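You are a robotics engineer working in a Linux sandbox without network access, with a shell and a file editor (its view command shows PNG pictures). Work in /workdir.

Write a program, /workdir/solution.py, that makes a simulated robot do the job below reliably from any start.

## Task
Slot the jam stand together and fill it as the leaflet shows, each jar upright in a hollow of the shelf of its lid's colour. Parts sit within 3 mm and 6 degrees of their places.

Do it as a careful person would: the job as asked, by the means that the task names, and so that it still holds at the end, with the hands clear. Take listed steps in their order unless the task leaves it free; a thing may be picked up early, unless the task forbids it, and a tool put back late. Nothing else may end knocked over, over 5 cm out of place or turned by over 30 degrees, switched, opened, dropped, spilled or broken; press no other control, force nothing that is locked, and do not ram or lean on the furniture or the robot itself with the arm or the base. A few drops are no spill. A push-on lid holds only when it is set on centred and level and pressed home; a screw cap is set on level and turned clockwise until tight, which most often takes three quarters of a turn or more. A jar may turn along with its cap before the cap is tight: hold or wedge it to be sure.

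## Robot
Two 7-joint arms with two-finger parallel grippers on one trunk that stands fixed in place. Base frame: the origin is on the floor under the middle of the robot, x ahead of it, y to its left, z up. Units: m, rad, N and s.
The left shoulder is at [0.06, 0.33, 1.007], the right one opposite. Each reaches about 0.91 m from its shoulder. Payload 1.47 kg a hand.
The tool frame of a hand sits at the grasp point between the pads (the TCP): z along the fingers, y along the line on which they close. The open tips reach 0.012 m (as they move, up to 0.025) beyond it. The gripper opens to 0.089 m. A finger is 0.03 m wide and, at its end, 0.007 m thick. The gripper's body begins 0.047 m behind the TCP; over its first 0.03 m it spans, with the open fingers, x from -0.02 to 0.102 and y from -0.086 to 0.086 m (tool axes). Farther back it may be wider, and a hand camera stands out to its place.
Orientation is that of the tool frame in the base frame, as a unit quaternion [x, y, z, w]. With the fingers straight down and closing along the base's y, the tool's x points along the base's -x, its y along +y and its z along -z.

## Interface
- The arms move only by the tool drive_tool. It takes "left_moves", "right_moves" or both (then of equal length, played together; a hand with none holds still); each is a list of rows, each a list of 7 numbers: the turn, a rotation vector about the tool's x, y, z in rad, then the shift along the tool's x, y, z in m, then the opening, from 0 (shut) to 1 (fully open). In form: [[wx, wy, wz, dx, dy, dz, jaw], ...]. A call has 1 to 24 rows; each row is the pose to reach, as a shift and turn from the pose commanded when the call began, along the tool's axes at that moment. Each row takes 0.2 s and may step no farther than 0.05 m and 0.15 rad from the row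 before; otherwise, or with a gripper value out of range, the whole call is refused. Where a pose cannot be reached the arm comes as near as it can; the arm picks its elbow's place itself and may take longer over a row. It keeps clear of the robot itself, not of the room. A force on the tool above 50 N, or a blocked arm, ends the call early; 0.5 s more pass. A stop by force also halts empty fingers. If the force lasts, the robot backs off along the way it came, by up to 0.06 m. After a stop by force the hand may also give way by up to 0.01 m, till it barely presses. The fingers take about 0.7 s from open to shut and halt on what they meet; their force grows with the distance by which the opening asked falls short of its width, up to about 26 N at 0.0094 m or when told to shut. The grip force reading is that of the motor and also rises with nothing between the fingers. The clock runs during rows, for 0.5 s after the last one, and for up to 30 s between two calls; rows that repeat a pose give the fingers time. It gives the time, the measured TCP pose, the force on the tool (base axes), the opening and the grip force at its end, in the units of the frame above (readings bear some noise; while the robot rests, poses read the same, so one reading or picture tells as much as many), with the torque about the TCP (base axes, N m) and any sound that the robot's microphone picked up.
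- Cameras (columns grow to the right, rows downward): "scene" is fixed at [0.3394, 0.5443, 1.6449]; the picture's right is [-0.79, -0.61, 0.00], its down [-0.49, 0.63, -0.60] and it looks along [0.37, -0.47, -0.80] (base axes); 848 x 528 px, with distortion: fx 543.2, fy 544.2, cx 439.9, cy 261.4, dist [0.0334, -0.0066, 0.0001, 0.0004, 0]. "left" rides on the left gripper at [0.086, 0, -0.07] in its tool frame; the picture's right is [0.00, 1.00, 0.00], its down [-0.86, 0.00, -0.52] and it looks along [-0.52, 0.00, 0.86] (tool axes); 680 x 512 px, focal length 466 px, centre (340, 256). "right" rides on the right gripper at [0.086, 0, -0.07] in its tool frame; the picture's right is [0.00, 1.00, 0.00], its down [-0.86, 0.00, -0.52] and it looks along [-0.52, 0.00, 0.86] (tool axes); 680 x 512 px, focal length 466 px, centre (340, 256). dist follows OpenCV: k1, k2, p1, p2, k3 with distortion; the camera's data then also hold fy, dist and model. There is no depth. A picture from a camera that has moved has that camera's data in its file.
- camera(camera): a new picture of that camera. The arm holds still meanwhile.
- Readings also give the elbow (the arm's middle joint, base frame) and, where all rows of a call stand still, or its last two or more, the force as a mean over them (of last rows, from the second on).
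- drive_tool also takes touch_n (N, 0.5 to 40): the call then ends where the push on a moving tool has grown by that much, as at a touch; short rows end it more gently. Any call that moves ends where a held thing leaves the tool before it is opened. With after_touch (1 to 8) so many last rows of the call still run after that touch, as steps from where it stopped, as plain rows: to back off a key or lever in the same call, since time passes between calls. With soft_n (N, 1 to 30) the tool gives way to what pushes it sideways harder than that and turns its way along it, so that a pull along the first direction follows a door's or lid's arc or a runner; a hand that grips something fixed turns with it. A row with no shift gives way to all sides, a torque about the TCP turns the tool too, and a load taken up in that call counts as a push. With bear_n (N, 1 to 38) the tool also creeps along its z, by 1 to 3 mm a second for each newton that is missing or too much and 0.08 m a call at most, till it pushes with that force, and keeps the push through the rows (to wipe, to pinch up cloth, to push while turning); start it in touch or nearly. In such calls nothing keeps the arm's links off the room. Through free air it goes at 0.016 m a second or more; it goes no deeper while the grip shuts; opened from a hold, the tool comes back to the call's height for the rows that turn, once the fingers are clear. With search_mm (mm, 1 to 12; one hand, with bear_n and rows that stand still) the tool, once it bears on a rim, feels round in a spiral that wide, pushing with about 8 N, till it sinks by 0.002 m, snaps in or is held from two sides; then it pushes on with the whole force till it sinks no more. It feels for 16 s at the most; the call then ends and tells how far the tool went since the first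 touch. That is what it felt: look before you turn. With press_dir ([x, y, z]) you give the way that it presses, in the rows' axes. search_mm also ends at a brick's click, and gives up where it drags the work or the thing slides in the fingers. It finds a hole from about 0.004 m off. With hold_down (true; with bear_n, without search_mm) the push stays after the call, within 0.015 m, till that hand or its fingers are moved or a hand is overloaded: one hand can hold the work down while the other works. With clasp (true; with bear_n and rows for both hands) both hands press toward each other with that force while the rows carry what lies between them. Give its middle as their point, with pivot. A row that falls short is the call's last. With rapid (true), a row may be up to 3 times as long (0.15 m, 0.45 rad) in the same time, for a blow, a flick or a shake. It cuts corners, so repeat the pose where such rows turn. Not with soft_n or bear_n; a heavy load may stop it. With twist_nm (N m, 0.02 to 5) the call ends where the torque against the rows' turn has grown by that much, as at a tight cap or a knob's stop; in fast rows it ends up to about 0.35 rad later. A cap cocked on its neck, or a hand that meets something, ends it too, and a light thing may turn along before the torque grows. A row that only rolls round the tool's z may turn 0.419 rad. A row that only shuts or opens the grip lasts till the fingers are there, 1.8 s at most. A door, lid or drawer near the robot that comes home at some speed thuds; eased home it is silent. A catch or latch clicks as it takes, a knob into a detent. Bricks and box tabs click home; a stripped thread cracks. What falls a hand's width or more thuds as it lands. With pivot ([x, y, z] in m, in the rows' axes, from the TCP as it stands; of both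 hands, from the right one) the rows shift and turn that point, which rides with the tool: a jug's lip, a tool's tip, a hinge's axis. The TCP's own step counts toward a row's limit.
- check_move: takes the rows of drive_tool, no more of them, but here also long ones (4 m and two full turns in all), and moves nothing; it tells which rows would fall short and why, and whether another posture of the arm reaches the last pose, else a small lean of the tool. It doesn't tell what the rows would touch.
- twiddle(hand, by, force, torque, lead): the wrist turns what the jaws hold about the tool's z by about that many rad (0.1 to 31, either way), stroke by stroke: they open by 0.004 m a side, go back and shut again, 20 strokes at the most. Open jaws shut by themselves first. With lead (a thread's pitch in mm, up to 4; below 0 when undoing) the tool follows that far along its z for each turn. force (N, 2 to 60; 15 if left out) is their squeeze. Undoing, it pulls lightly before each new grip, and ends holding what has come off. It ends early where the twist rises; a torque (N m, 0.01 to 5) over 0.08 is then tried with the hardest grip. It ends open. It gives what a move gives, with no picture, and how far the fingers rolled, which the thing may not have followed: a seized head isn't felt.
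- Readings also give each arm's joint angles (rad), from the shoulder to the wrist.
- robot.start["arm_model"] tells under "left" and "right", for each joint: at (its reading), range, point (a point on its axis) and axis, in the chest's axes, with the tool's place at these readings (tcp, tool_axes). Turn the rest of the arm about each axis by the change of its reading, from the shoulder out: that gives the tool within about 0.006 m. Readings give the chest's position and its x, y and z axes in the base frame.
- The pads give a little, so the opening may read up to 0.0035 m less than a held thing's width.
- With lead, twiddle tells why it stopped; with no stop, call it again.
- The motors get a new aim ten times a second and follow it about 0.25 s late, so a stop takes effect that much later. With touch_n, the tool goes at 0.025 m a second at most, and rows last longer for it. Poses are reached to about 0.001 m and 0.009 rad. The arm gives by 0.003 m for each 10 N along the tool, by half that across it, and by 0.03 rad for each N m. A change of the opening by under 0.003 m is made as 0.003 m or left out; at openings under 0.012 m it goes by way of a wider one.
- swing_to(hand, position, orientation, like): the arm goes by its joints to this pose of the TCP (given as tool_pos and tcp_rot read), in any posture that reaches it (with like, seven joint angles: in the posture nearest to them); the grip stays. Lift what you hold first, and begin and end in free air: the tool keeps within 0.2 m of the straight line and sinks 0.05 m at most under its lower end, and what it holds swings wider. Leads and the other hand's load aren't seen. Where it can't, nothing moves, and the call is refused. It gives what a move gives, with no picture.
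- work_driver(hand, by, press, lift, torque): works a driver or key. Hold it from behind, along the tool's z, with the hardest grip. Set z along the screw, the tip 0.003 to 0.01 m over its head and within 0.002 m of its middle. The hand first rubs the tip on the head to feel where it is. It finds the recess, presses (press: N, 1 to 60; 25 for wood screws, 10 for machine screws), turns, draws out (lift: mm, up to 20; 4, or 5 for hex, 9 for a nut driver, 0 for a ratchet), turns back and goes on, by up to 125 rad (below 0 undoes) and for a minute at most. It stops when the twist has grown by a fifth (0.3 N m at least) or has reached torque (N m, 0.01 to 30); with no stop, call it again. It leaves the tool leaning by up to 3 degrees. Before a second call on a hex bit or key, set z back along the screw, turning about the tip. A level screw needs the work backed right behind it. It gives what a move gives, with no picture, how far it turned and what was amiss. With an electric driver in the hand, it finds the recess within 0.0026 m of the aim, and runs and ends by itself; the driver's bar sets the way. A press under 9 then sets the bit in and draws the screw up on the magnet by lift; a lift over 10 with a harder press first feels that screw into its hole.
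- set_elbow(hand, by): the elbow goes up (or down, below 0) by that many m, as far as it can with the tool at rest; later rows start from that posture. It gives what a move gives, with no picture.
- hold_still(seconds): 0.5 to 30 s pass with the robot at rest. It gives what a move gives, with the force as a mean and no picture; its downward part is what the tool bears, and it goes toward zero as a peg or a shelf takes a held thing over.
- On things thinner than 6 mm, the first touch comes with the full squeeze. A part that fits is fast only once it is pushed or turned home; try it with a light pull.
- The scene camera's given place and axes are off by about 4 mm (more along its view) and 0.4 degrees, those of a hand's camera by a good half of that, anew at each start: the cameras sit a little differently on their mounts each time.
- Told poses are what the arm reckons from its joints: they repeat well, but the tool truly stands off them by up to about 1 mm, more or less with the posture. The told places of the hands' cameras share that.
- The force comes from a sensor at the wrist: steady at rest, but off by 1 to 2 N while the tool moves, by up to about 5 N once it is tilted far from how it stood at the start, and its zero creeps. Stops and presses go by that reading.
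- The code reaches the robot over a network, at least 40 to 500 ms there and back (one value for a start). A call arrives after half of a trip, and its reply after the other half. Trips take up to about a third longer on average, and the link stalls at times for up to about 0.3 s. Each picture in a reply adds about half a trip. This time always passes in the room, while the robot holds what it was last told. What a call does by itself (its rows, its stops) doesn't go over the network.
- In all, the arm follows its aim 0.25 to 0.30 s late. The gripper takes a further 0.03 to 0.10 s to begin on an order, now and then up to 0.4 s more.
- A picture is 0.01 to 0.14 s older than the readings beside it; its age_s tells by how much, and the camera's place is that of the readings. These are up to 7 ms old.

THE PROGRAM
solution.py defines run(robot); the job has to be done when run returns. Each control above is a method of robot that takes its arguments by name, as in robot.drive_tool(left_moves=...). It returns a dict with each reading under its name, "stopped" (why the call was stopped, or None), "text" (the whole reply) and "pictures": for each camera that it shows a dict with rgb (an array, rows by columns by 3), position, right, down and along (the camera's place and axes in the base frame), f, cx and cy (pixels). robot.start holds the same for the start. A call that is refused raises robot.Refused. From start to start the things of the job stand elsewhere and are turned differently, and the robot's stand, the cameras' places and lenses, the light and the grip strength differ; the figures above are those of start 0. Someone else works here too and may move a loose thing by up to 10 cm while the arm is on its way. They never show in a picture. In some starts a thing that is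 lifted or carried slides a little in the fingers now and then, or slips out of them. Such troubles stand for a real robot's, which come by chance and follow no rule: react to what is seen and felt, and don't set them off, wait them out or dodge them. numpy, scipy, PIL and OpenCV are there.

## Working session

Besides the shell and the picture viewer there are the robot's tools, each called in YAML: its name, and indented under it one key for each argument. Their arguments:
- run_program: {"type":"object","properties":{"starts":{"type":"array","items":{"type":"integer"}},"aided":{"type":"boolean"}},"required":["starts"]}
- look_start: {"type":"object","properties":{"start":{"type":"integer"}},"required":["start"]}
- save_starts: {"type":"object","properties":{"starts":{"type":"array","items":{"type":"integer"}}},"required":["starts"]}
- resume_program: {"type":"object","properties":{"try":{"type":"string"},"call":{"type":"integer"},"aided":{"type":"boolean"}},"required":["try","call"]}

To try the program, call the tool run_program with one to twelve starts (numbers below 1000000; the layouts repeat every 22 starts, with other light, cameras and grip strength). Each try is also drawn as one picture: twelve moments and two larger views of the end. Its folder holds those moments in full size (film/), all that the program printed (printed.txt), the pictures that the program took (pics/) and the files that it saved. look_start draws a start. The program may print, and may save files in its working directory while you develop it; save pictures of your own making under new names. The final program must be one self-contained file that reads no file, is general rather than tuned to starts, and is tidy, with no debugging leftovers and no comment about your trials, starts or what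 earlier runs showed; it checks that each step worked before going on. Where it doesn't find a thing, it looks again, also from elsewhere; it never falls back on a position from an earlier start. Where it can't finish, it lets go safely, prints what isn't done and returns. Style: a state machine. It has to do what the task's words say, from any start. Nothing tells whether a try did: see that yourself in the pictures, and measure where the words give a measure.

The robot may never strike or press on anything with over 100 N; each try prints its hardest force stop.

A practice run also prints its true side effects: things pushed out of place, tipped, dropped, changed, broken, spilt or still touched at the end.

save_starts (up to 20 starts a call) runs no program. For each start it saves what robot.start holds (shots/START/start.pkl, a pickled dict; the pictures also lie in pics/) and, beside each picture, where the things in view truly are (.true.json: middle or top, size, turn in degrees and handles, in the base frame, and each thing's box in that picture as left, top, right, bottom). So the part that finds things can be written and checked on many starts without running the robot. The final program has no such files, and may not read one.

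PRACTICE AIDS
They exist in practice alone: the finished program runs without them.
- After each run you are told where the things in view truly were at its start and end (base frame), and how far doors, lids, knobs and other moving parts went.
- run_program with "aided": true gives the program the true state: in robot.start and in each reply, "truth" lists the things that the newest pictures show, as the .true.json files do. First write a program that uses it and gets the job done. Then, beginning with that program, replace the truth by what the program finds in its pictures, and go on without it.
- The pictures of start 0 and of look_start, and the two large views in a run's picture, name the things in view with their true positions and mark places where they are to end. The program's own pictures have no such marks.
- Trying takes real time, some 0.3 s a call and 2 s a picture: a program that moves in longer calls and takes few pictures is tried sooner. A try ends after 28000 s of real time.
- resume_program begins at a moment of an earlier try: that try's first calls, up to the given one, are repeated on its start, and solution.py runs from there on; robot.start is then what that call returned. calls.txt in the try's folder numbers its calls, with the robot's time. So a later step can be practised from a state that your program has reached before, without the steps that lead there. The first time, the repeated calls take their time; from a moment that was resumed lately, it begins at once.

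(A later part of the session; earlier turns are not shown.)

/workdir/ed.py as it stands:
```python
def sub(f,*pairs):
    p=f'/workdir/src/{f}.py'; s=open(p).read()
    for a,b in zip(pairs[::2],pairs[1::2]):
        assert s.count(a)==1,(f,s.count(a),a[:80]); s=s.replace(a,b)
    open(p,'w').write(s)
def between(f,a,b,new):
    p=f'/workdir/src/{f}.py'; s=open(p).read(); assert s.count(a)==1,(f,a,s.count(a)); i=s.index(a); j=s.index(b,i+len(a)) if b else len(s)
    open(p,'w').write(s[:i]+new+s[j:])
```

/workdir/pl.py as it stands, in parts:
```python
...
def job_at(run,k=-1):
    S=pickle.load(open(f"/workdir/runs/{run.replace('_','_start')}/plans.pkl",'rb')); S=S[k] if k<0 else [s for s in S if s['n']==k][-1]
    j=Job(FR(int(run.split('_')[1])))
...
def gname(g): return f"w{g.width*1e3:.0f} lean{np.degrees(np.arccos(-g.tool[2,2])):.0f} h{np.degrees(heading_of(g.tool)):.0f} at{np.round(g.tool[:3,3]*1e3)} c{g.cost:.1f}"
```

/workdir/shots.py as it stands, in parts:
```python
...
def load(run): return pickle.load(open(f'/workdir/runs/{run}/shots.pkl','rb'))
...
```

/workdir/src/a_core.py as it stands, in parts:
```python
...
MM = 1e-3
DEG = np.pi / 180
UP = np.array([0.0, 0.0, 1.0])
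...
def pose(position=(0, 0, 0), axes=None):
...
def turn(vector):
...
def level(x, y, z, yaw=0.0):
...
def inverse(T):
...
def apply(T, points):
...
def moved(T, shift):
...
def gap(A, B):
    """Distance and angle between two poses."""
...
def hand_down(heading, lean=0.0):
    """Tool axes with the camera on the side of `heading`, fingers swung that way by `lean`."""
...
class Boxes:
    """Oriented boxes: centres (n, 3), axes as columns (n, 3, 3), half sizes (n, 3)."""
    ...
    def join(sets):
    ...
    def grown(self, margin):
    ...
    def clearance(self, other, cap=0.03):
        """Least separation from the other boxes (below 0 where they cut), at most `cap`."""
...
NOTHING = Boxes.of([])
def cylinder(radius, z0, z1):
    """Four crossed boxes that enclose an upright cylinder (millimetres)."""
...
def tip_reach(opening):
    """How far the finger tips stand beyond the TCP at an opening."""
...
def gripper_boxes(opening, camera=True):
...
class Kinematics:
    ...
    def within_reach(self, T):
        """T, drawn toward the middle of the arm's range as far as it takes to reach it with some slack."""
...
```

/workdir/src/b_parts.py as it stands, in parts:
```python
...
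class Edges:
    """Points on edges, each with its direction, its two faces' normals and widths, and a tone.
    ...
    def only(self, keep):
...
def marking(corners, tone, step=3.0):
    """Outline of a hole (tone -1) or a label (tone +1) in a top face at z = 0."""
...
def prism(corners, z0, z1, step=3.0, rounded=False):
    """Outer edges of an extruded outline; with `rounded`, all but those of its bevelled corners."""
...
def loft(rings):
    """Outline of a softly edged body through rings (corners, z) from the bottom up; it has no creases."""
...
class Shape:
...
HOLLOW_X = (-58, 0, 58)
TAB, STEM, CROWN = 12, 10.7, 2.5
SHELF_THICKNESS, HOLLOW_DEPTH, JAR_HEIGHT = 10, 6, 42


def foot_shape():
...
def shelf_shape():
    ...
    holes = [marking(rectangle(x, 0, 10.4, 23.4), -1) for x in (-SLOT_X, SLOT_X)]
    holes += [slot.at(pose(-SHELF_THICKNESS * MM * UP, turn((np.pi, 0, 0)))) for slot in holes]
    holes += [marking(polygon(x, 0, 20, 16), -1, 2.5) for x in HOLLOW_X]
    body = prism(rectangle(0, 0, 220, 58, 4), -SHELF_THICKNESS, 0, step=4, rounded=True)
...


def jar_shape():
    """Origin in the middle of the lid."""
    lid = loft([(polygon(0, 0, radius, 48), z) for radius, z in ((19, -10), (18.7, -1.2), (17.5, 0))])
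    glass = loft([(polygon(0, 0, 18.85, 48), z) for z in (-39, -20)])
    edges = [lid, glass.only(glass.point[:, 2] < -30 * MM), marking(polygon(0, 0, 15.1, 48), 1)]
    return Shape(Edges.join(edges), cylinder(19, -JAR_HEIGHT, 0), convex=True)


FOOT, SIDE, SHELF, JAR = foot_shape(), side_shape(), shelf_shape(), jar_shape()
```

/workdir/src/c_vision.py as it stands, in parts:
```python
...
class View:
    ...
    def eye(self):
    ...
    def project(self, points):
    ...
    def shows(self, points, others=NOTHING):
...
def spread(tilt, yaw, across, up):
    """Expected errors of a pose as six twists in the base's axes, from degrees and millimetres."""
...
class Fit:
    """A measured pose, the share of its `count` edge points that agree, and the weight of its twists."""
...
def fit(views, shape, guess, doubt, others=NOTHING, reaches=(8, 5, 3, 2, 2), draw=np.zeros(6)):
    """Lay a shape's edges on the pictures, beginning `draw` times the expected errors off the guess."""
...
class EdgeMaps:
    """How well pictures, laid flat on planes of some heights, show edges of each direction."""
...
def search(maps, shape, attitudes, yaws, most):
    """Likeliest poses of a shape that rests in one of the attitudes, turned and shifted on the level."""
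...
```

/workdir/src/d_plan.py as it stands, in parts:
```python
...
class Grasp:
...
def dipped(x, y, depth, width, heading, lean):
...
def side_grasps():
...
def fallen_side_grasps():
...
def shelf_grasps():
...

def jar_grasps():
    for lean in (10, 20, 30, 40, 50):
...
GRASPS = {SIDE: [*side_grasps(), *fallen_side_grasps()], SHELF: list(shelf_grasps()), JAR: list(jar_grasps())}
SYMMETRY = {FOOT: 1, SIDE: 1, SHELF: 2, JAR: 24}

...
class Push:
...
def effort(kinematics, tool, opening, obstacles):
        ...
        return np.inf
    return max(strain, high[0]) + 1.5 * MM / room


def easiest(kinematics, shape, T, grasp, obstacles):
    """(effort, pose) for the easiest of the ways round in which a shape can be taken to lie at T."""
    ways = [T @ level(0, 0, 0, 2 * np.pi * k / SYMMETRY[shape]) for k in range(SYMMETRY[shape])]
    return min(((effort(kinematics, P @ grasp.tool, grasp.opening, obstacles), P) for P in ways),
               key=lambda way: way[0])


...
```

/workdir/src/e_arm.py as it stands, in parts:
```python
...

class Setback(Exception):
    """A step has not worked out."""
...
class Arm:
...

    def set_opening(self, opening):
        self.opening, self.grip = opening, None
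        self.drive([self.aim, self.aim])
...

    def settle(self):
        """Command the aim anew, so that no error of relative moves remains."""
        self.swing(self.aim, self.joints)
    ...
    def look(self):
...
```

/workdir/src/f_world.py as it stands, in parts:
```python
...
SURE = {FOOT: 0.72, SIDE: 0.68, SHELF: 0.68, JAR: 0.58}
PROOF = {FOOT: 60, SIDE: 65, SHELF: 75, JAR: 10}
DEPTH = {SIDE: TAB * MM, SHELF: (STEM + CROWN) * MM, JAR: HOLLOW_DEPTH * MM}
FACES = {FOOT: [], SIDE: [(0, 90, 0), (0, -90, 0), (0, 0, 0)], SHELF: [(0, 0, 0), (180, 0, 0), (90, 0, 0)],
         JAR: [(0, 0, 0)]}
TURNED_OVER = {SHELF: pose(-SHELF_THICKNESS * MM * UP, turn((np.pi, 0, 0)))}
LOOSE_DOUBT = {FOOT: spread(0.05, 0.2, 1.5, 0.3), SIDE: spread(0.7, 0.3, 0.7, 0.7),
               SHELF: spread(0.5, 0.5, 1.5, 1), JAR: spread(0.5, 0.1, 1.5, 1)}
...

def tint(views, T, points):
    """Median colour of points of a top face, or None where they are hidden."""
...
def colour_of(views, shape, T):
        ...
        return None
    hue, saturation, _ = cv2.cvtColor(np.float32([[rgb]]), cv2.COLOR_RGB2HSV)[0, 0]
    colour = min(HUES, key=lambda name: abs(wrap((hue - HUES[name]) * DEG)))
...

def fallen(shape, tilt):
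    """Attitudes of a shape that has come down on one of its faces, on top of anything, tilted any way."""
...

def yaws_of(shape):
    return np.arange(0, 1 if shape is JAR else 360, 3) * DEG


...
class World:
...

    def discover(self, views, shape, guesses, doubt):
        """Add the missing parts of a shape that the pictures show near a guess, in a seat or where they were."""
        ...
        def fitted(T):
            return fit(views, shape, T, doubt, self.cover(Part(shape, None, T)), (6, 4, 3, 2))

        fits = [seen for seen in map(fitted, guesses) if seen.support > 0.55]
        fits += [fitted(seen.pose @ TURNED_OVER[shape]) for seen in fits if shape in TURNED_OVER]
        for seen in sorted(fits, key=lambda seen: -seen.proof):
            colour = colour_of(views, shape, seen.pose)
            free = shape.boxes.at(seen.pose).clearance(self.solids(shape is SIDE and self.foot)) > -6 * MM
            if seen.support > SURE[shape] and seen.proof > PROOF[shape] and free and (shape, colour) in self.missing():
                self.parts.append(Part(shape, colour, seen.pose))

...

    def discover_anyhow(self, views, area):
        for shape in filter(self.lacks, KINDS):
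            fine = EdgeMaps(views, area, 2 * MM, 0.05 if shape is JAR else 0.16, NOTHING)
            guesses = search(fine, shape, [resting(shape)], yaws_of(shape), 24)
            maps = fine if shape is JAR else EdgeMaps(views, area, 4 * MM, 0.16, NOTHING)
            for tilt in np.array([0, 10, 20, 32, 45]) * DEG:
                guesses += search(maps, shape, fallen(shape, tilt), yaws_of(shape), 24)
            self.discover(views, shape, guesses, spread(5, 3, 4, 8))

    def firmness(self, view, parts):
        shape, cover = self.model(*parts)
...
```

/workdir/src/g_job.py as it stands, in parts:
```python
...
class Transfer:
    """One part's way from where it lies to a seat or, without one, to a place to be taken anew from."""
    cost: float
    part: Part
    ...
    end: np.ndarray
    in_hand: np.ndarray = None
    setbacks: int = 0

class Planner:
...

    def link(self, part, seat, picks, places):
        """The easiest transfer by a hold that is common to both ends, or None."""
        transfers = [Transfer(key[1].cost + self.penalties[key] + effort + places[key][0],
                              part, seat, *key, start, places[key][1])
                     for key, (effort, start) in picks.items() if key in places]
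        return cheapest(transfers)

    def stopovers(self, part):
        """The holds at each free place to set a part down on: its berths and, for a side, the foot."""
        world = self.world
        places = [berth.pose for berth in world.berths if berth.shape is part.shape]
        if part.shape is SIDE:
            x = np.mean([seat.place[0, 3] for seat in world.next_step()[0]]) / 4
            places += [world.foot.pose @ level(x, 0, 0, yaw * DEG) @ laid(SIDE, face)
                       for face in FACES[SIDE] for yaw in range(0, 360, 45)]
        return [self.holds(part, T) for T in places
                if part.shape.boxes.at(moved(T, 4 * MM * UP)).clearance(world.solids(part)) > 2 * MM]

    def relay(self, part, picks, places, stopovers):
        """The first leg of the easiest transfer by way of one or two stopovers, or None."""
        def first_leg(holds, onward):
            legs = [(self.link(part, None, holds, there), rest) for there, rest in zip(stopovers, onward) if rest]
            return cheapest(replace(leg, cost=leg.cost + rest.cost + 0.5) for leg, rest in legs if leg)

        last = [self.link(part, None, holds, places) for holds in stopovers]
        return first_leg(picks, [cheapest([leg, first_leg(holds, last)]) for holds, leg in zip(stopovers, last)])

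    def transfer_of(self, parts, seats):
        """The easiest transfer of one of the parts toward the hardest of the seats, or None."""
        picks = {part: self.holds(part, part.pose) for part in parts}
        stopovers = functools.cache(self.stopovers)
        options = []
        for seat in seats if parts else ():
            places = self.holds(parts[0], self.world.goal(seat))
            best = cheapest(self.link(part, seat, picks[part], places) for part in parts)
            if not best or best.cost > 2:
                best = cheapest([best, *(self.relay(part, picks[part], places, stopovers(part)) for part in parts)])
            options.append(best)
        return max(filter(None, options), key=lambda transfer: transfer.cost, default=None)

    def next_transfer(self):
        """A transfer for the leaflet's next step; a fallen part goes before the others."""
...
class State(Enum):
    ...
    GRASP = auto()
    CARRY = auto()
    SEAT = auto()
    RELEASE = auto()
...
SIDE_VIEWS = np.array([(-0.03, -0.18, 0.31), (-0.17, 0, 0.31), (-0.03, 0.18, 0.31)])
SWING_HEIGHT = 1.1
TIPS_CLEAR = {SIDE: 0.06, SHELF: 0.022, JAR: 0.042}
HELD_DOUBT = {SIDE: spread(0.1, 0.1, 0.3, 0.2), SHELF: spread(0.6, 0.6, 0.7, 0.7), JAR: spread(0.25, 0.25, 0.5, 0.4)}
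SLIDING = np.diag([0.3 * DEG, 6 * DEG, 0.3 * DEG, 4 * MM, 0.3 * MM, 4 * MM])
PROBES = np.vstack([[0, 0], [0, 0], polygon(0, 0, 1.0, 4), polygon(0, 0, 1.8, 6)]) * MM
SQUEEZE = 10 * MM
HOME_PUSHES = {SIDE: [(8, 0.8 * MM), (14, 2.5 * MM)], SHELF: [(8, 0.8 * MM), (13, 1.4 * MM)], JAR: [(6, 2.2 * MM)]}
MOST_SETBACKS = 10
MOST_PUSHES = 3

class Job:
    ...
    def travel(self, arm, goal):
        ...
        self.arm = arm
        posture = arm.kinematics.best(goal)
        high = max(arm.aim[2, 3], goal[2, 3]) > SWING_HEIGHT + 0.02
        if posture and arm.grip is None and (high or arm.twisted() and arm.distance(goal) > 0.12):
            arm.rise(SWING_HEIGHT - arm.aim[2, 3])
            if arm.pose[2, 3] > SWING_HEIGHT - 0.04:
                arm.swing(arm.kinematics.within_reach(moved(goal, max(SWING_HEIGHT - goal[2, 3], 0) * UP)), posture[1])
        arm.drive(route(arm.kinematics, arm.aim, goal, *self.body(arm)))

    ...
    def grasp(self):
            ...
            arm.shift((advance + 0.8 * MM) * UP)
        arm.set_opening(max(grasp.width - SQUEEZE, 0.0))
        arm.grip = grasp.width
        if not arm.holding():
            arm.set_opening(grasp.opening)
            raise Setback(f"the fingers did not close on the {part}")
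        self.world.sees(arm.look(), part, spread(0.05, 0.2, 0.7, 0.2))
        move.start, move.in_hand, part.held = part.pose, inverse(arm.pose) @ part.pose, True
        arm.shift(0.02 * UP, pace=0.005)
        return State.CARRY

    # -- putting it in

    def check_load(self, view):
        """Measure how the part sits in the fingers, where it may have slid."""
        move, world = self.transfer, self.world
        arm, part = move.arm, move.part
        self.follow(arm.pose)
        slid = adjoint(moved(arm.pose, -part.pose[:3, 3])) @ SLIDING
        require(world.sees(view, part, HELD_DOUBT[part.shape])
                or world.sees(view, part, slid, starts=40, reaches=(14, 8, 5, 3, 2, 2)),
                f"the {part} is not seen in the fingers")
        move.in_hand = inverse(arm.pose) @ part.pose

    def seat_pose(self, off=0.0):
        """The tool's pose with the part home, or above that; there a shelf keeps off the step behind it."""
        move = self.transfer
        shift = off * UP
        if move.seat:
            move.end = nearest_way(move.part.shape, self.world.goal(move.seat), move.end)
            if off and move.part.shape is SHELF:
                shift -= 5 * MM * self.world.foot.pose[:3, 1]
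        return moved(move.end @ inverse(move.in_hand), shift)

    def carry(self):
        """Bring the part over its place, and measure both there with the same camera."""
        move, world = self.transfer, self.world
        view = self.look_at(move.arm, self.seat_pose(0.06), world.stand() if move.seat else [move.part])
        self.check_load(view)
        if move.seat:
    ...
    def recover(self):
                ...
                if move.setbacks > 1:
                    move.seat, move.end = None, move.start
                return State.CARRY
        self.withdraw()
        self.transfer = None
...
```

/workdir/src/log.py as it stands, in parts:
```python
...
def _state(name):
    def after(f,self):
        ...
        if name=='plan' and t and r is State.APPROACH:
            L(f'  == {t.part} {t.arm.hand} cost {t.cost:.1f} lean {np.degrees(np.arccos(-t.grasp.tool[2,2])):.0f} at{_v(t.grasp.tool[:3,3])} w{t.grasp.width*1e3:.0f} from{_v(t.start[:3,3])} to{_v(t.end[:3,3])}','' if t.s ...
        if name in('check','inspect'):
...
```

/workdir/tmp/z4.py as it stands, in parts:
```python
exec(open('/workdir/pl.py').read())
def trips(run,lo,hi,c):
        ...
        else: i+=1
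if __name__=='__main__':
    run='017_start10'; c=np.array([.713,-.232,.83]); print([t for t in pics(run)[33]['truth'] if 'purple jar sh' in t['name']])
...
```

```bash
cd /workdir && python3 - <<'E'
from ed import *
between('b_parts',"def jar_shape():","FOOT, SIDE, SHELF, JAR =",'''def jar_shape():
    """Origin in the middle of the lid."""
    profiles = ((19, -10), (18.7, -1.2), (17.5, 0)), ((17, -JAR_HEIGHT), (18.85, -39), (18.85, -20))
    lid, glass = (loft([(polygon(0, 0, radius, 48), z) for radius, z in profile]) for profile in profiles)
    skirt = lid.point[:, 2] < -9 * MM
    lid.normals[skirt, 1], lid.widths[skirt] = lid.normals[skirt, 0], 1.0
    flanks = Edges.join(prism(polygon(0, 0, 18.85, 48), *span, step=5) for span in ((-39, -16), (-10, -1)))
    flanks = replace(flanks, widths=flanks.widths / 100).only(flanks.along[:, 2] > 0.9)
    edges = [lid, glass.only(glass.point[:, 2] < -30 * MM), flanks, marking(polygon(0, 0, 15.1, 48), 1)]
    return Shape(Edges.join(edges), cylinder(19, -JAR_HEIGHT, 0), convex=True)


''')
between('f_world',"def fallen(shape, tilt):","def yaws_of",'''def fallen(shape, face, tilt):
    """Attitudes of a shape that has come down on a face, on top of anything, tilted any way."""
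    heights = TABLE_Z + (np.arange(0, 0.06, 0.018) if tilt else np.arange(0, 0.135, 0.011))
    return [moved(laid(shape, face, slope), height * UP)
            for slope in polygon(0, 0, tilt, 12 if tilt else 1) for height in heights]


''')
between('f_world',"    def discover_anyhow","    def firmness",'''    def discover_anyhow(self, views, area):
        for shape in filter(self.lacks, KINDS):
            fine = EdgeMaps(views, area, 2 * MM, 0.05 if shape is JAR else 0.16, NOTHING)
            guesses = search(fine, shape, [resting(shape)], yaws_of(shape), 24)
            maps = fine if shape is JAR else EdgeMaps(views, area, 4 * MM, 0.16, NOTHING)
            for face, tilt in itertools.product(FACES[shape], np.array([0, 10, 20, 32, 45]) * DEG):
                guesses += search(maps, shape, fallen(shape, face, tilt), yaws_of(shape, face), 10)
            self.discover(views, shape, guesses, spread(5, 3, 4, 8), (12, 12, 8, 8, 6, 4, 3, 2))

''')
sub('f_world',"def discover(self, views, shape, guesses, doubt):","def discover(self, views, shape, guesses, doubt, reaches=(6, 4, 3, 2)):","self.cover(Part(shape, None, T)), (6, 4, 3, 2))","self.cover(Part(shape, None, T)), reaches)",
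"""def yaws_of(shape):
    return np.arange(0, 1 if shape is JAR else 360, 3) * DEG
""","""def yaws_of(shape, face=(0, 0, 0)):
    return np.arange(0, 360, 3 if shape is not JAR else 15 if face[0] % 180 else 360) * DEG
""","JAR: [(0, 0, 0)]}","JAR: [(0, 0, 0), (180, 0, 0), (90, 0, 0)]}")
E
cat > tmp/z6.py <<'E'
exec(open('/workdir/vt.py').read())
import copy
lid = loft([(polygon(0, 0, radius, 48), z) for radius, z in ((19, -10), (18.7, -1.2), (17.5, 0))]); glass = loft([(polygon(0, 0, 18.85, 48), z) for z in (-39, -20)])
OLD=Shape(Edges.join([lid, glass.only(glass.point[:, 2] < -30 * MM), marking(polygon(0, 0, 15.1, 48), 1)]),JAR.boxes,convex=True)
R={}
for n in (4,6,9,11,12,16,18,20):
    run=f'015_start{n}'
    for i,P in enumerate(pics(run)):
        if P['state'] in('approach','grasp','carry','seat','check'):
            for k,g,T in P['fits']:
                if k!='jar': continue
                v,W,_=pview(run,i); p=min((p for p in W.parts if p.shape is JAR),key=lambda p:gap(p.pose,g)[0]); tr=[tpose(t)[1][:3,3] for t in P['truth'] if 'jam jar' in t['name']]
                if not tr: continue
                t=min(tr,key=lambda t:np.linalg.norm(t-T[:3,3]))
                if np.linalg.norm(t-T[:3,3])>.005: continue
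                F=[fit([v],S,g,spread(.25,.25,1,.4),W.cover(p)) for S in(OLD,JAR)]
                R.setdefault(P['state'],[]).append([f.support for f in F]+[np.linalg.norm((f.pose[:3,3]-t)[:2])*1e3 for f in F]+[gap(F[0].pose,F[1].pose)[0]*1e3])
    _pc.clear()
for k,r in R.items(): r=np.array(r); print(k,len(r),r.mean(0),r[:,:2].min(0),r[:,2:].max(0))
E
cat > tmp/z7.py <<'E'
__name__='x'; exec(open('/workdir/tmp/z4.py').read())
run='017_start21'; c=np.array([.684,-.364,.774])
for i,vs,m in list(trips(run,89,150,c))[:4]:
    W=pview(run,i)[1]; maps=EdgeMaps(vs,around(m,.2),2*MM,.05,NOTHING)
    for tilt in (0,):
        t0=time.time(); G=search(maps,JAR,fallen(JAR,(90,0,0),tilt*DEG),yaws_of(JAR,(90,0,0)),40); t1=time.time(); out=[]
        D=[np.linalg.norm(apply(T,-.021*UP)-c)*1e3 for T in G]; print(len(G),np.argmin(D),min(D))
        for R in((6,4,3,2),(12,12,8,8,6,4,3,2)):
            F=[fit(vs,JAR,T,spread(5,3,4,8),W.cover(Part(JAR,None,T)),R) for T in G] or [Fit(np.eye(4))]
            out.append([f'{k} s{f.support:.2f} n{f.count} d{np.linalg.norm(apply(f.pose,-.021*UP)-c)*1e3:.0f}' for k in np.argsort([-f.proof for f in F])[:3] for f in [F[k]]])
        print(i,tilt,out,f'{t1-t0:.0f}s {time.time()-t1:.0f}s',flush=True)
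E
OMP_NUM_THREADS=1 python3 tmp/z6.py > tmp/o2.txt & OMP_NUM_THREADS=1 python3 tmp/z7.py; wait; cat tmp/o2.txt
```

```text
40 4 5.114931855707917
89 0 [['4 s0.87 n212 d2', '3 s0.66 n88 d245', '27 s0.65 n21 d259'], ['4 s0.88 n213 d2', '2 s0.61 n119 d53', '11 s0.54 n146 d242']] 4s 3s
40 0 5.651687896740023
92 0 [['0 s0.91 n311 d2', '36 s0.66 n37 d309', '31 s0.53 n103 d57'], ['0 s0.90 n311 d2', '7 s0.58 n94 d205', '36 s0.69 n35 d309']] 4s 3s
40 5 5.32444828255973
122 0 [['5 s0.90 n304 d2', '1 s0.55 n126 d54', '37 s0.65 n38 d208'], ['5 s0.91 n303 d2', '0 s0.61 n102 d88', '20 s0.59 n107 d204']] 4s 3s
40 3 5.640077108440256
125 0 [['3 s0.91 n263 d3', '8 s0.99 n16 d316', '21 s0.67 n38 d301'], ['3 s0.91 n263 d3', '9 s0.61 n79 d241', '8 s0.99 n16 d316']] 4s 2s
approach 150 [0.89 0.89 0.86 0.86 0.03] [0.65 0.63] [2.52 2.49 0.12]
grasp 73 [0.91 0.91 0.83 0.82 0.02] [0.61 0.59] [2.2  2.2  0.16]
carry 73 [0.9  0.9  0.97 0.97 0.02] [0.54 0.53] [2.55 2.54 0.1 ]
seat 73 [0.93 0.93 0.92 0.92 0.01] [0. 0.] [2.21 2.21 0.09]
check 72 [0.9  0.89 0.85 0.85 0.01] [0.76 0.73] [2.24 2.24 0.05]
```

```bash
cd /workdir && python3 - <<'E'
from ed import *
sub('f_world',"yaws_of(shape, face), 10)","yaws_of(shape, face), 16)","SHELF: 75, JAR: 10}","SHELF: 75, JAR: 40}\nLABEL_PROOF = 30",
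"""TURNED_OVER = {SHELF: pose(-SHELF_THICKNESS * MM * UP, turn((np.pi, 0, 0)))}
""","",
"""        fits += [fitted(seen.pose @ TURNED_OVER[shape]) for seen in fits if shape in TURNED_OVER]
""","""        fits += [fitted(seen.pose @ SHELF_UNDERSIDE) for seen in fits if shape is SHELF]
""",
"""            if seen.support > SURE[shape] and seen.proof > PROOF[shape] and free and (shape, colour) in self.missing():
""","""            proof = seen.proof + LABEL_PROOF * shows_label(shape, seen.pose)
            if seen.support > SURE[shape] and proof > PROOF[shape] and free and (shape, colour) in self.missing():
""")
between('f_world',"def tint(","    hue, saturation",'''def tint(views, T, ring, z=0, share=1.0):
    """Median colour of the share of some points that is nearest to each camera, or None where they are hidden."""
    points, colours = apply(T, np.c_[ring, np.full(len(ring), z)] * MM), []
    for view in views:
        distance = np.linalg.norm(points - view.eye, axis=1)
        at = view.project(points[view.shows(points) & (distance <= np.quantile(distance, share))]).round().astype(int)
        colours += list(view.rgb[at[:, 1], at[:, 0]])
    return np.median(colours, axis=0) if len(colours) > 5 else None


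def shows_label(shape, T):
    return shape is JAR and T[2, 2] > 0.8


def colour_of(views, shape, T):
    """The colour of a shelf or of a jar's lid, or None if it has none of the kit's or lacks its white label."""
    rgb = None
    if shape is SHELF:
        rgb = tint(views, T, np.vstack([polygon(x, 0, 24, 16) for x in HOLLOW_X]))
    elif shows_label(shape, T):
        rgb, label = tint(views, T, polygon(0, 0, 16.8, 40)), tint(views, T, polygon(0, 0, 12.5, 40))
        if rgb is None or label is None or label.min() < 1.15 * rgb.min():
            return None
    elif shape is JAR:
        rgb = tint(views, T, polygon(0, 0, 19, 40), -5, 0.25)
    if rgb is None:
        return None
''')
sub('b_parts',"""SHELF_THICKNESS, HOLLOW_DEPTH, JAR_HEIGHT = 10, 6, 42
""","""SHELF_THICKNESS, HOLLOW_DEPTH, JAR_HEIGHT = 10, 6, 42
SHELF_UNDERSIDE = pose(-SHELF_THICKNESS * MM * UP, turn((np.pi, 0, 0)))
""","""    holes += [slot.at(pose(-SHELF_THICKNESS * MM * UP, turn((np.pi, 0, 0)))) for slot in holes]
""","""    holes += [slot.at(SHELF_UNDERSIDE) for slot in holes]
""")
between('d_plan',"def jar_grasps():","SYMMETRY =",'''def fallen_shelf_grasps():
    """Across the width from underneath, or across the thickness from a long edge."""
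    long_edge = pose((0, 29 * MM, -SHELF_THICKNESS / 2 * MM), turn((-np.pi / 2, 0, 0)))
    for x, heading, lean in itertools.product((-70, -30, 30, 70), (0, np.pi), np.array([0, 25, 45]) * DEG):
        cost = (x / 70) ** 2 + 0.5 * lean ** 2
        yield Grasp(SHELF_UNDERSIDE @ dipped(x, 0, 8.5, 58, heading, lean), 70 * MM, 58 * MM, cost)
        yield Grasp(long_edge @ dipped(x, 0, 20, 10, heading, lean), 22 * MM, 10 * MM, cost + 0.5)


def round_jar(depth, lean, beyond):
    """The TCP with the tips that far beyond the point of a jar's axis at a depth (millimetres, degrees)."""
    axes = hand_down(0, lean * DEG)
    return pose(-depth * MM * UP - (tip_reach(38 * MM) - beyond * MM) * axes[:, 2], axes)


def jar_grasps():
    """By the lid; a fallen jar by the glass, or from end to end."""
    for lean in (10, 20, 30, 40, 50):
        yield Grasp(round_jar(12, lean, 12), 47 * MM, 37.5 * MM, ((lean - 20) / 50) ** 2)
    for lean in (90, 110, 130, 180, 200, 220, 270, 290, 310):
        yield Grasp(round_jar(27, lean, 6), 47 * MM, 37.5 * MM, 1 + lean % 90 / 100)
    for roll in (-np.pi / 2, np.pi / 2):
        yield Grasp(round_jar(JAR_HEIGHT / 2, 90, 6) @ level(0, 0, 0, roll), 51 * MM, JAR_HEIGHT * MM, 2)


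GRASPS = {SIDE: [*side_grasps(), *fallen_side_grasps()], SHELF: [*shelf_grasps(), *fallen_shelf_grasps()],
          JAR: list(jar_grasps())}
''')
sub('d_plan',"    return max(strain, high[0]) + 1.5 * MM / room\n","    return max(strain, high[0]) + 1.5 * MM / room + 2 * tool[2, 1] ** 2\n",
"""def easiest(kinematics, shape, T, grasp, obstacles):
    \"\"\"(effort, pose) for the easiest of the ways round in which a shape can be taken to lie at T.\"\"\"
    ways = [T @ level(0, 0, 0, 2 * np.pi * k / SYMMETRY[shape]) for k in range(SYMMETRY[shape])]
    return min(((effort(kinematics, P @ grasp.tool, grasp.opening, obstacles), P) for P in ways),
               key=lambda way: way[0])
""","""def ways_round(T, count):
    return [T @ level(0, 0, 0, 2 * np.pi * k / count) for k in range(count)]


def easiest(kinematics, shape, T, grasp, obstacles):
    \"\"\"(effort, pose) for the easiest of the ways round in which a shape can be taken to lie at T.\"\"\"
    ways = ways_round(T, SYMMETRY[shape])
    return min(((effort(kinematics, P @ grasp.tool, grasp.opening, obstacles), P) for P in ways),
               key=lambda way: way[0])


SWING_HEIGHT = 1.1
STAND_BACK = 0.11


def backed(tool, distance):
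    return tool @ pose((0, 0, -distance))


def leave_room(grasps, way):
    \"\"\"Whether two hands can hold a part at once, the second that way round, and each can draw back from it.\"\"\"
    a, b = (gripper_boxes(grasp.opening) for grasp in grasps)
    return all(a.at(backed(grasps[0].tool, p)).clearance(b.at(way @ backed(grasps[1].tool, q))) > 7 * MM
               for p, q in ((0, 0), (0.03, 0), (0, 0.03), (0.07, 0), (0, 0.07)))


def meeting(arms, tools, place):
    \"\"\"(strain, pose) for a part that two arms hold over a place, from their own sides, by tools in its frame.\"\"\"
    across = UP[[0, 2, 1]] * np.sign(arms[1].shoulder[1])
    facing = Rotation.align_vectors([across], [tools[0][:3, 2] - tools[1][:3, 2]])[0].as_matrix()
    best = np.inf, None
    for roll in np.arange(0, 360, 15) * DEG:
        T = pose((*place, SWING_HEIGHT + 0.06), turn(roll * across) @ facing) @ pose(-(tools[0] + tools[1])[:3, 3] / 2)
        stops = [(arm, T @ backed(tool, back)) for arm, tool in zip(arms, tools) for back in (0, STAND_BACK)]
        postures = [arm.best(stop) if stop[2, 3] > SWING_HEIGHT else None for arm, stop in stops]
        if all(postures):
            best = min(best, (sum(posture[0] for posture in postures) / 2, T), key=lambda way: way[0])
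    return best
""")
sub('e_arm',"""    def settle(self):
""","""    def swing_over(self, goal):
        \"\"\"Rise and go by the joints to a high goal, or to high above a low one, in the posture that suits it.\"\"\"
        above = self.kinematics.within_reach(moved(goal, max(SWING_HEIGHT - goal[2, 3], 0) * UP))
        posture = self.kinematics.best(goal) or self.kinematics.best(above)
        self.rise(SWING_HEIGHT - self.aim[2, 3])
        return posture and self.pose[2, 3] > SWING_HEIGHT - 0.04 and self.swing(above, posture[1])

    def settle(self):
""","""    def set_opening(self, opening):
""","""    def close_on(self, grasp):
        \"\"\"Shut the fingers; where they don't find the grasp's width, open them again and return False.\"\"\"
        self.set_opening(max(grasp.width - SQUEEZE, 0.0))
        self.grip = grasp.width
        if not self.holding():
            self.set_opening(grasp.opening)
        return self.holding()

    def set_opening(self, opening):
""","""class Setback(Exception):""","""SQUEEZE = 10 * MM


class Setback(Exception):""")
sub('g_job',"SQUEEZE = 10 * MM\n","","SWING_HEIGHT = 1.1\n","",
"""    \"\"\"One part's way from where it lies to a seat or, without one, to a place to be taken anew from.\"\"\"
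""","""    \"\"\"One part's way to a seat or, without one, to a berth or to the other hand's `onward` transfer.\"\"\"
""","""    in_hand: np.ndarray = None
""","""    onward: "Transfer" = None
    in_hand: np.ndarray = None
""","""    CARRY = auto()
""","""    HAND_OVER = auto()
    CARRY = auto()
""","""        posture = arm.kinematics.best(goal)
        high = max(arm.aim[2, 3], goal[2, 3]) > SWING_HEIGHT + 0.02
        if posture and arm.grip is None and (high or arm.twisted() and arm.distance(goal) > 0.12):
            arm.rise(SWING_HEIGHT - arm.aim[2, 3])
            if arm.pose[2, 3] > SWING_HEIGHT - 0.04:
                arm.swing(arm.kinematics.within_reach(moved(goal, max(SWING_HEIGHT - goal[2, 3], 0) * UP)), posture[1])
""","""        high = max(arm.aim[2, 3], goal[2, 3]) > SWING_HEIGHT + 0.02
        if arm.grip is None and (high or arm.twisted() and arm.distance(goal) > 0.12):
            arm.swing_over(goal)
""","""        arm.set_opening(max(grasp.width - SQUEEZE, 0.0))
        arm.grip = grasp.width
        if not arm.holding():
            arm.set_opening(grasp.opening)
            raise Setback(f"the fingers did not close on the {part}")
""","""        require(arm.close_on(grasp), f"the fingers did not close on the {part}")
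""","""        arm.shift(0.02 * UP, pace=0.005)
        return State.CARRY
""","""        arm.shift(0.02 * UP, pace=0.005)
        return State.HAND_OVER if move.onward else State.CARRY

    def hand_over(self):
        \"\"\"Turn a fallen part the right way up by passing it to the other hand.\"\"\"
        give, take = self.transfer, self.transfer.onward
        part, idle = give.part, take
        give.arm.rise(SWING_HEIGHT - give.arm.aim[2, 3])
        require(give.arm.holding(), "the part left the fingers")
        try:
            take.arm.set_opening(take.grasp.opening)
            require(give.arm.swing_over(give.end @ inverse(give.in_hand))
                    and take.arm.swing_over(backed(take.start @ take.grasp.tool, STAND_BACK)), "the hands can't meet")
            part.pose = nearest_way(part.shape, give.arm.pose @ give.in_hand, take.start)
            for back in (0.07, 0.0):
                view = take.arm.look()
                view.screens = Boxes.join([view.screens, gripper_boxes(give.arm.width).grown(3 * MM).at(give.arm.pose)])
                require(give.arm.holding() and self.world.sees(view, part, PASSED_DOUBT, starts=30),
                        f"the {part} is not seen in the fingers")
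                take.arm.drive([backed(part.pose @ take.grasp.tool, back)], touch_n=5)
            require(take.arm.distance(part.pose @ take.grasp.tool) < 4 * MM and take.arm.close_on(take.grasp),
                    f"the other hand got no hold of the {part}")
            take.start, take.in_hand = take.end, inverse(take.arm.pose) @ part.pose
            self.transfer, self.arm, idle = take, take.arm, give
        finally:
            idle.arm.set_opening(idle.grasp.opening)
            idle.arm.drive([backed(idle.arm.aim, STAND_BACK)], pace=0.015)
            idle.arm.swing_over(idle.arm.rest)
            self.arm.swing_over(self.transfer.start @ self.transfer.grasp.tool)
        return State.CARRY
""","""                    move.seat, move.end = None, move.start
                return State.CARRY
""","""                    move.seat, move.onward, move.end = None, None, move.start
                return State.HAND_OVER if move.onward else State.CARRY
""","""SLIDING = np.diag""","""PASSED_DOUBT = spread(1, 1, 2, 2)
SLIDING = np.diag""")
between('g_job',"    def link(self","    def next_transfer",'''    def link(self, part, seat, picks, places):
        """The easiest transfer by a hold that is common to both ends, or None."""
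        return cheapest(Transfer(self.price(key, picks) + places[key][0], part, seat, *key, start, places[key][1])
                        for key, (_, start) in picks.items() if key in places)

    def price(self, key, holds):
        return key[1].cost + self.penalties[key] + holds[key][0]

    def stopovers(self, part, places):
        """The holds at each free berth, with the cost of going on from there added to their efforts."""
        world = self.world
        for berth in world.berths:
            if berth.shape is part.shape and part.shape.boxes.at(berth.pose).clearance(world.solids(part)) > 2 * MM:
                holds = self.holds(part, berth.pose)
                rest = self.link(part, None, holds, places)
                if rest:
                    yield {key: (effort + rest.cost + 0.5, T) for key, (effort, T) in holds.items()}

    def pass_on(self, part, picks, ends):
        """The easiest transfer in which one hand passes the part to the other for one of the ends, or None."""
        place = np.clip(self.world.foot.pose[:2, 3], (0.45, -0.12), (0.55, 0.12))
        gives = [Transfer(self.price(key, picks), part, None, *key, picks[key][1], None) for key in picks]
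        takes = [Transfer(self.price(key, holds), part, seat, *key, None, holds[key][1])
                 for seat, holds in ends for key in holds]
        pairs = [(give, take) for give in gives for take in takes if give.arm is not take.arm
                 and not (give.grasp.in_hollow or take.grasp.in_hollow)]

        def meetings():
            for give, take in sorted(pairs, key=lambda pair: pair[0].cost + pair[1].cost)[:1500]:
                for way in ways_round(np.eye(4), min(SYMMETRY[part.shape], 4)):
                    if leave_room((give.grasp, take.grasp), way):
                        strain, T = meeting((give.arm.kinematics, take.arm.kinematics),
                                            (give.grasp.tool, way @ take.grasp.tool), place)
                        if T is not None:
                            yield replace(give, cost=give.cost + take.cost + strain + 1.5, end=T,
                                          onward=replace(take, start=T @ way))

        return cheapest(itertools.islice(meetings(), 12))

    def way_to(self, seat, part, picks, places):
        """The first leg of a part's easiest way: straight, by way of a berth, or through the other hand."""
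        best = self.link(part, seat, picks, places)
        ends = [(seat, places), *((None, holds) for holds in self.stopovers(part, places))]
        best = cheapest(self.link(part, end, picks, holds) for end, holds in ends)
        return best if best and best.cost < 4 else cheapest([best, self.pass_on(part, picks, ends)])

    def transfer_of(self, parts, seats):
        """The easiest transfer of one of the parts toward the hardest of the seats, or None."""
        picks = {part: self.holds(part, part.pose) for part in parts}
        options = []
        for seat in seats if parts else ():
            places = self.holds(parts[0], self.world.goal(seat))
            best = cheapest(self.link(part, seat, picks[part], places) for part in parts)
            if not best or best.cost > 2:
                best = cheapest(self.way_to(seat, part, picks[part], places) for part in parts)
            options.append(best)
        return max(filter(None, options), key=lambda transfer: transfer.cost, default=None)

''')
sub('g_job',"""        best = self.link(part, seat, picks, places)
        ends =""","""        ends =""")
sub('log',"'' if t.seat else 'RELAY')","'' if t.seat else 'RELAY' if not t.onward else f'PASS lean {np.degrees(np.arccos(-t.onward.grasp.tool[2,2])):.0f} at{_v(t.onward.grasp.tool[:3,3])}')")
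E
python3 -c "import scipy; print(scipy.__version__)"
cat > tmp/z2.py <<'E'
exec(open('/workdir/pl.py').read())
def chain(j):
    out=[]
    for k in range(5):
        t0=time.time(); t=j.planner.next_transfer()
        if not t: out.append('NONE'); break
        while t:
            out.append(f'{t.arm.hand[0]} {gname(t.grasp)} cost{t.cost:.1f} toolz{np.round((t.end@t.grasp.tool)[:3,2],1)} {time.time()-t0:.0f}s'+' PASS'*bool(t.onward)); t.part.pose=t.end; last=t; t=t.onward
        if last.seat: break
    return out
if __name__=='__main__':
  for run,k in(('016_13',96),('016_10',None),('017_13',151),('017_14',244),('017_0',182)):
    S=pickle.load(open(f"/workdir/runs/{run.replace('_','_start')}/plans.pkl",'rb'))
    j=job_at(run,k or S[1]['n']); print(run,*chain(j),sep='\n  ')
E
OMP_NUM_THREADS=1 python3 tmp/z2.py
```

```text
1.16.1
016_13
  l w65 lean90 h0 at[-17. -28.  32.] c1.3 cost3.7 toolz[ 0.3 -0.7 -0.6] 1s PASS
  r w9 lean15 h90 at[-0. 31. 76.] c0.3 cost0.5 toolz[ 0.3  0.1 -1. ] 1s
016_10
  r w61 lean45 h180 at[-23.  61.  86.] c1.5 cost4.1 toolz[ 0.6  0.4 -0.7] 1s PASS
  l w9 lean30 h90 at[ -0. -33.  47.] c0.5 cost0.7 toolz[ 0.5 -0.  -0.9] 1s
017_13
  r w58 lean180 h0 at[ 30.  -0. -23.] c0.2 cost2.7 toolz[-0.1  1.  -0.1] 1s PASS
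  l w58 lean20 h0 at[-3.  0. 16.] c0.1 cost0.3 toolz[ 0.1 -0.3 -0.9] 1s
017_14
  r w58 lean180 h0 at[ 30.  -0. -23.] c0.2 cost3.5 toolz[-0.1  1.  -0.1] 1s PASS
  l w58 lean20 h0 at[-3.  0. 16.] c0.1 cost1.5 toolz[ 0.3 -0.  -0.9] 1s
  l w79 lean30 h-90 at[-0. -2. 16.] c0.3 cost0.7 toolz[ 0.5 -0.1 -0.9] 0s
017_0
  NONE
```

```bash
cd /workdir && cat build.sh && wc -l src/* && ls; df -h /workdir | tail -1
```

```text
#!/bin/sh
# build.sh [dev [STOP_AFTER [DROPS e.g. 1,2]]]
cd /workdir; cat src/[a-z]_*.py > solution.py
if [ "$1" = dev ]; then cat src/log.py >> solution.py; echo "STOP_AFTER=${2:-0}; DROPS=[${3}]" >> solution.py; fi
python3 -m py_compile solution.py && wc -l solution.py
   275 src/a_core.py
   152 src/b_parts.py
   257 src/c_vision.py
   227 src/d_plan.py
    34 src/dev.py
   119 src/e_arm.py
   328 src/f_world.py
   538 src/g_job.py
    98 src/log.py
    74 src/t1.py
     8 src/t2.py
    31 src/t3.py
    38 src/t4.py
  2179 total
__pycache__
bench.py
br.sh
build.sh
ed.py
held.py
layouts.pkl
lg.sh
mont.py
moves.py
old
pics
pl.py
pv.py
runs
score.py
seats.py
shots
shots.py
solution.py
src
start0
tl.py
tmp
util.py
vt.py
/dev/vda        252G  4.3G   77G   6% /
```

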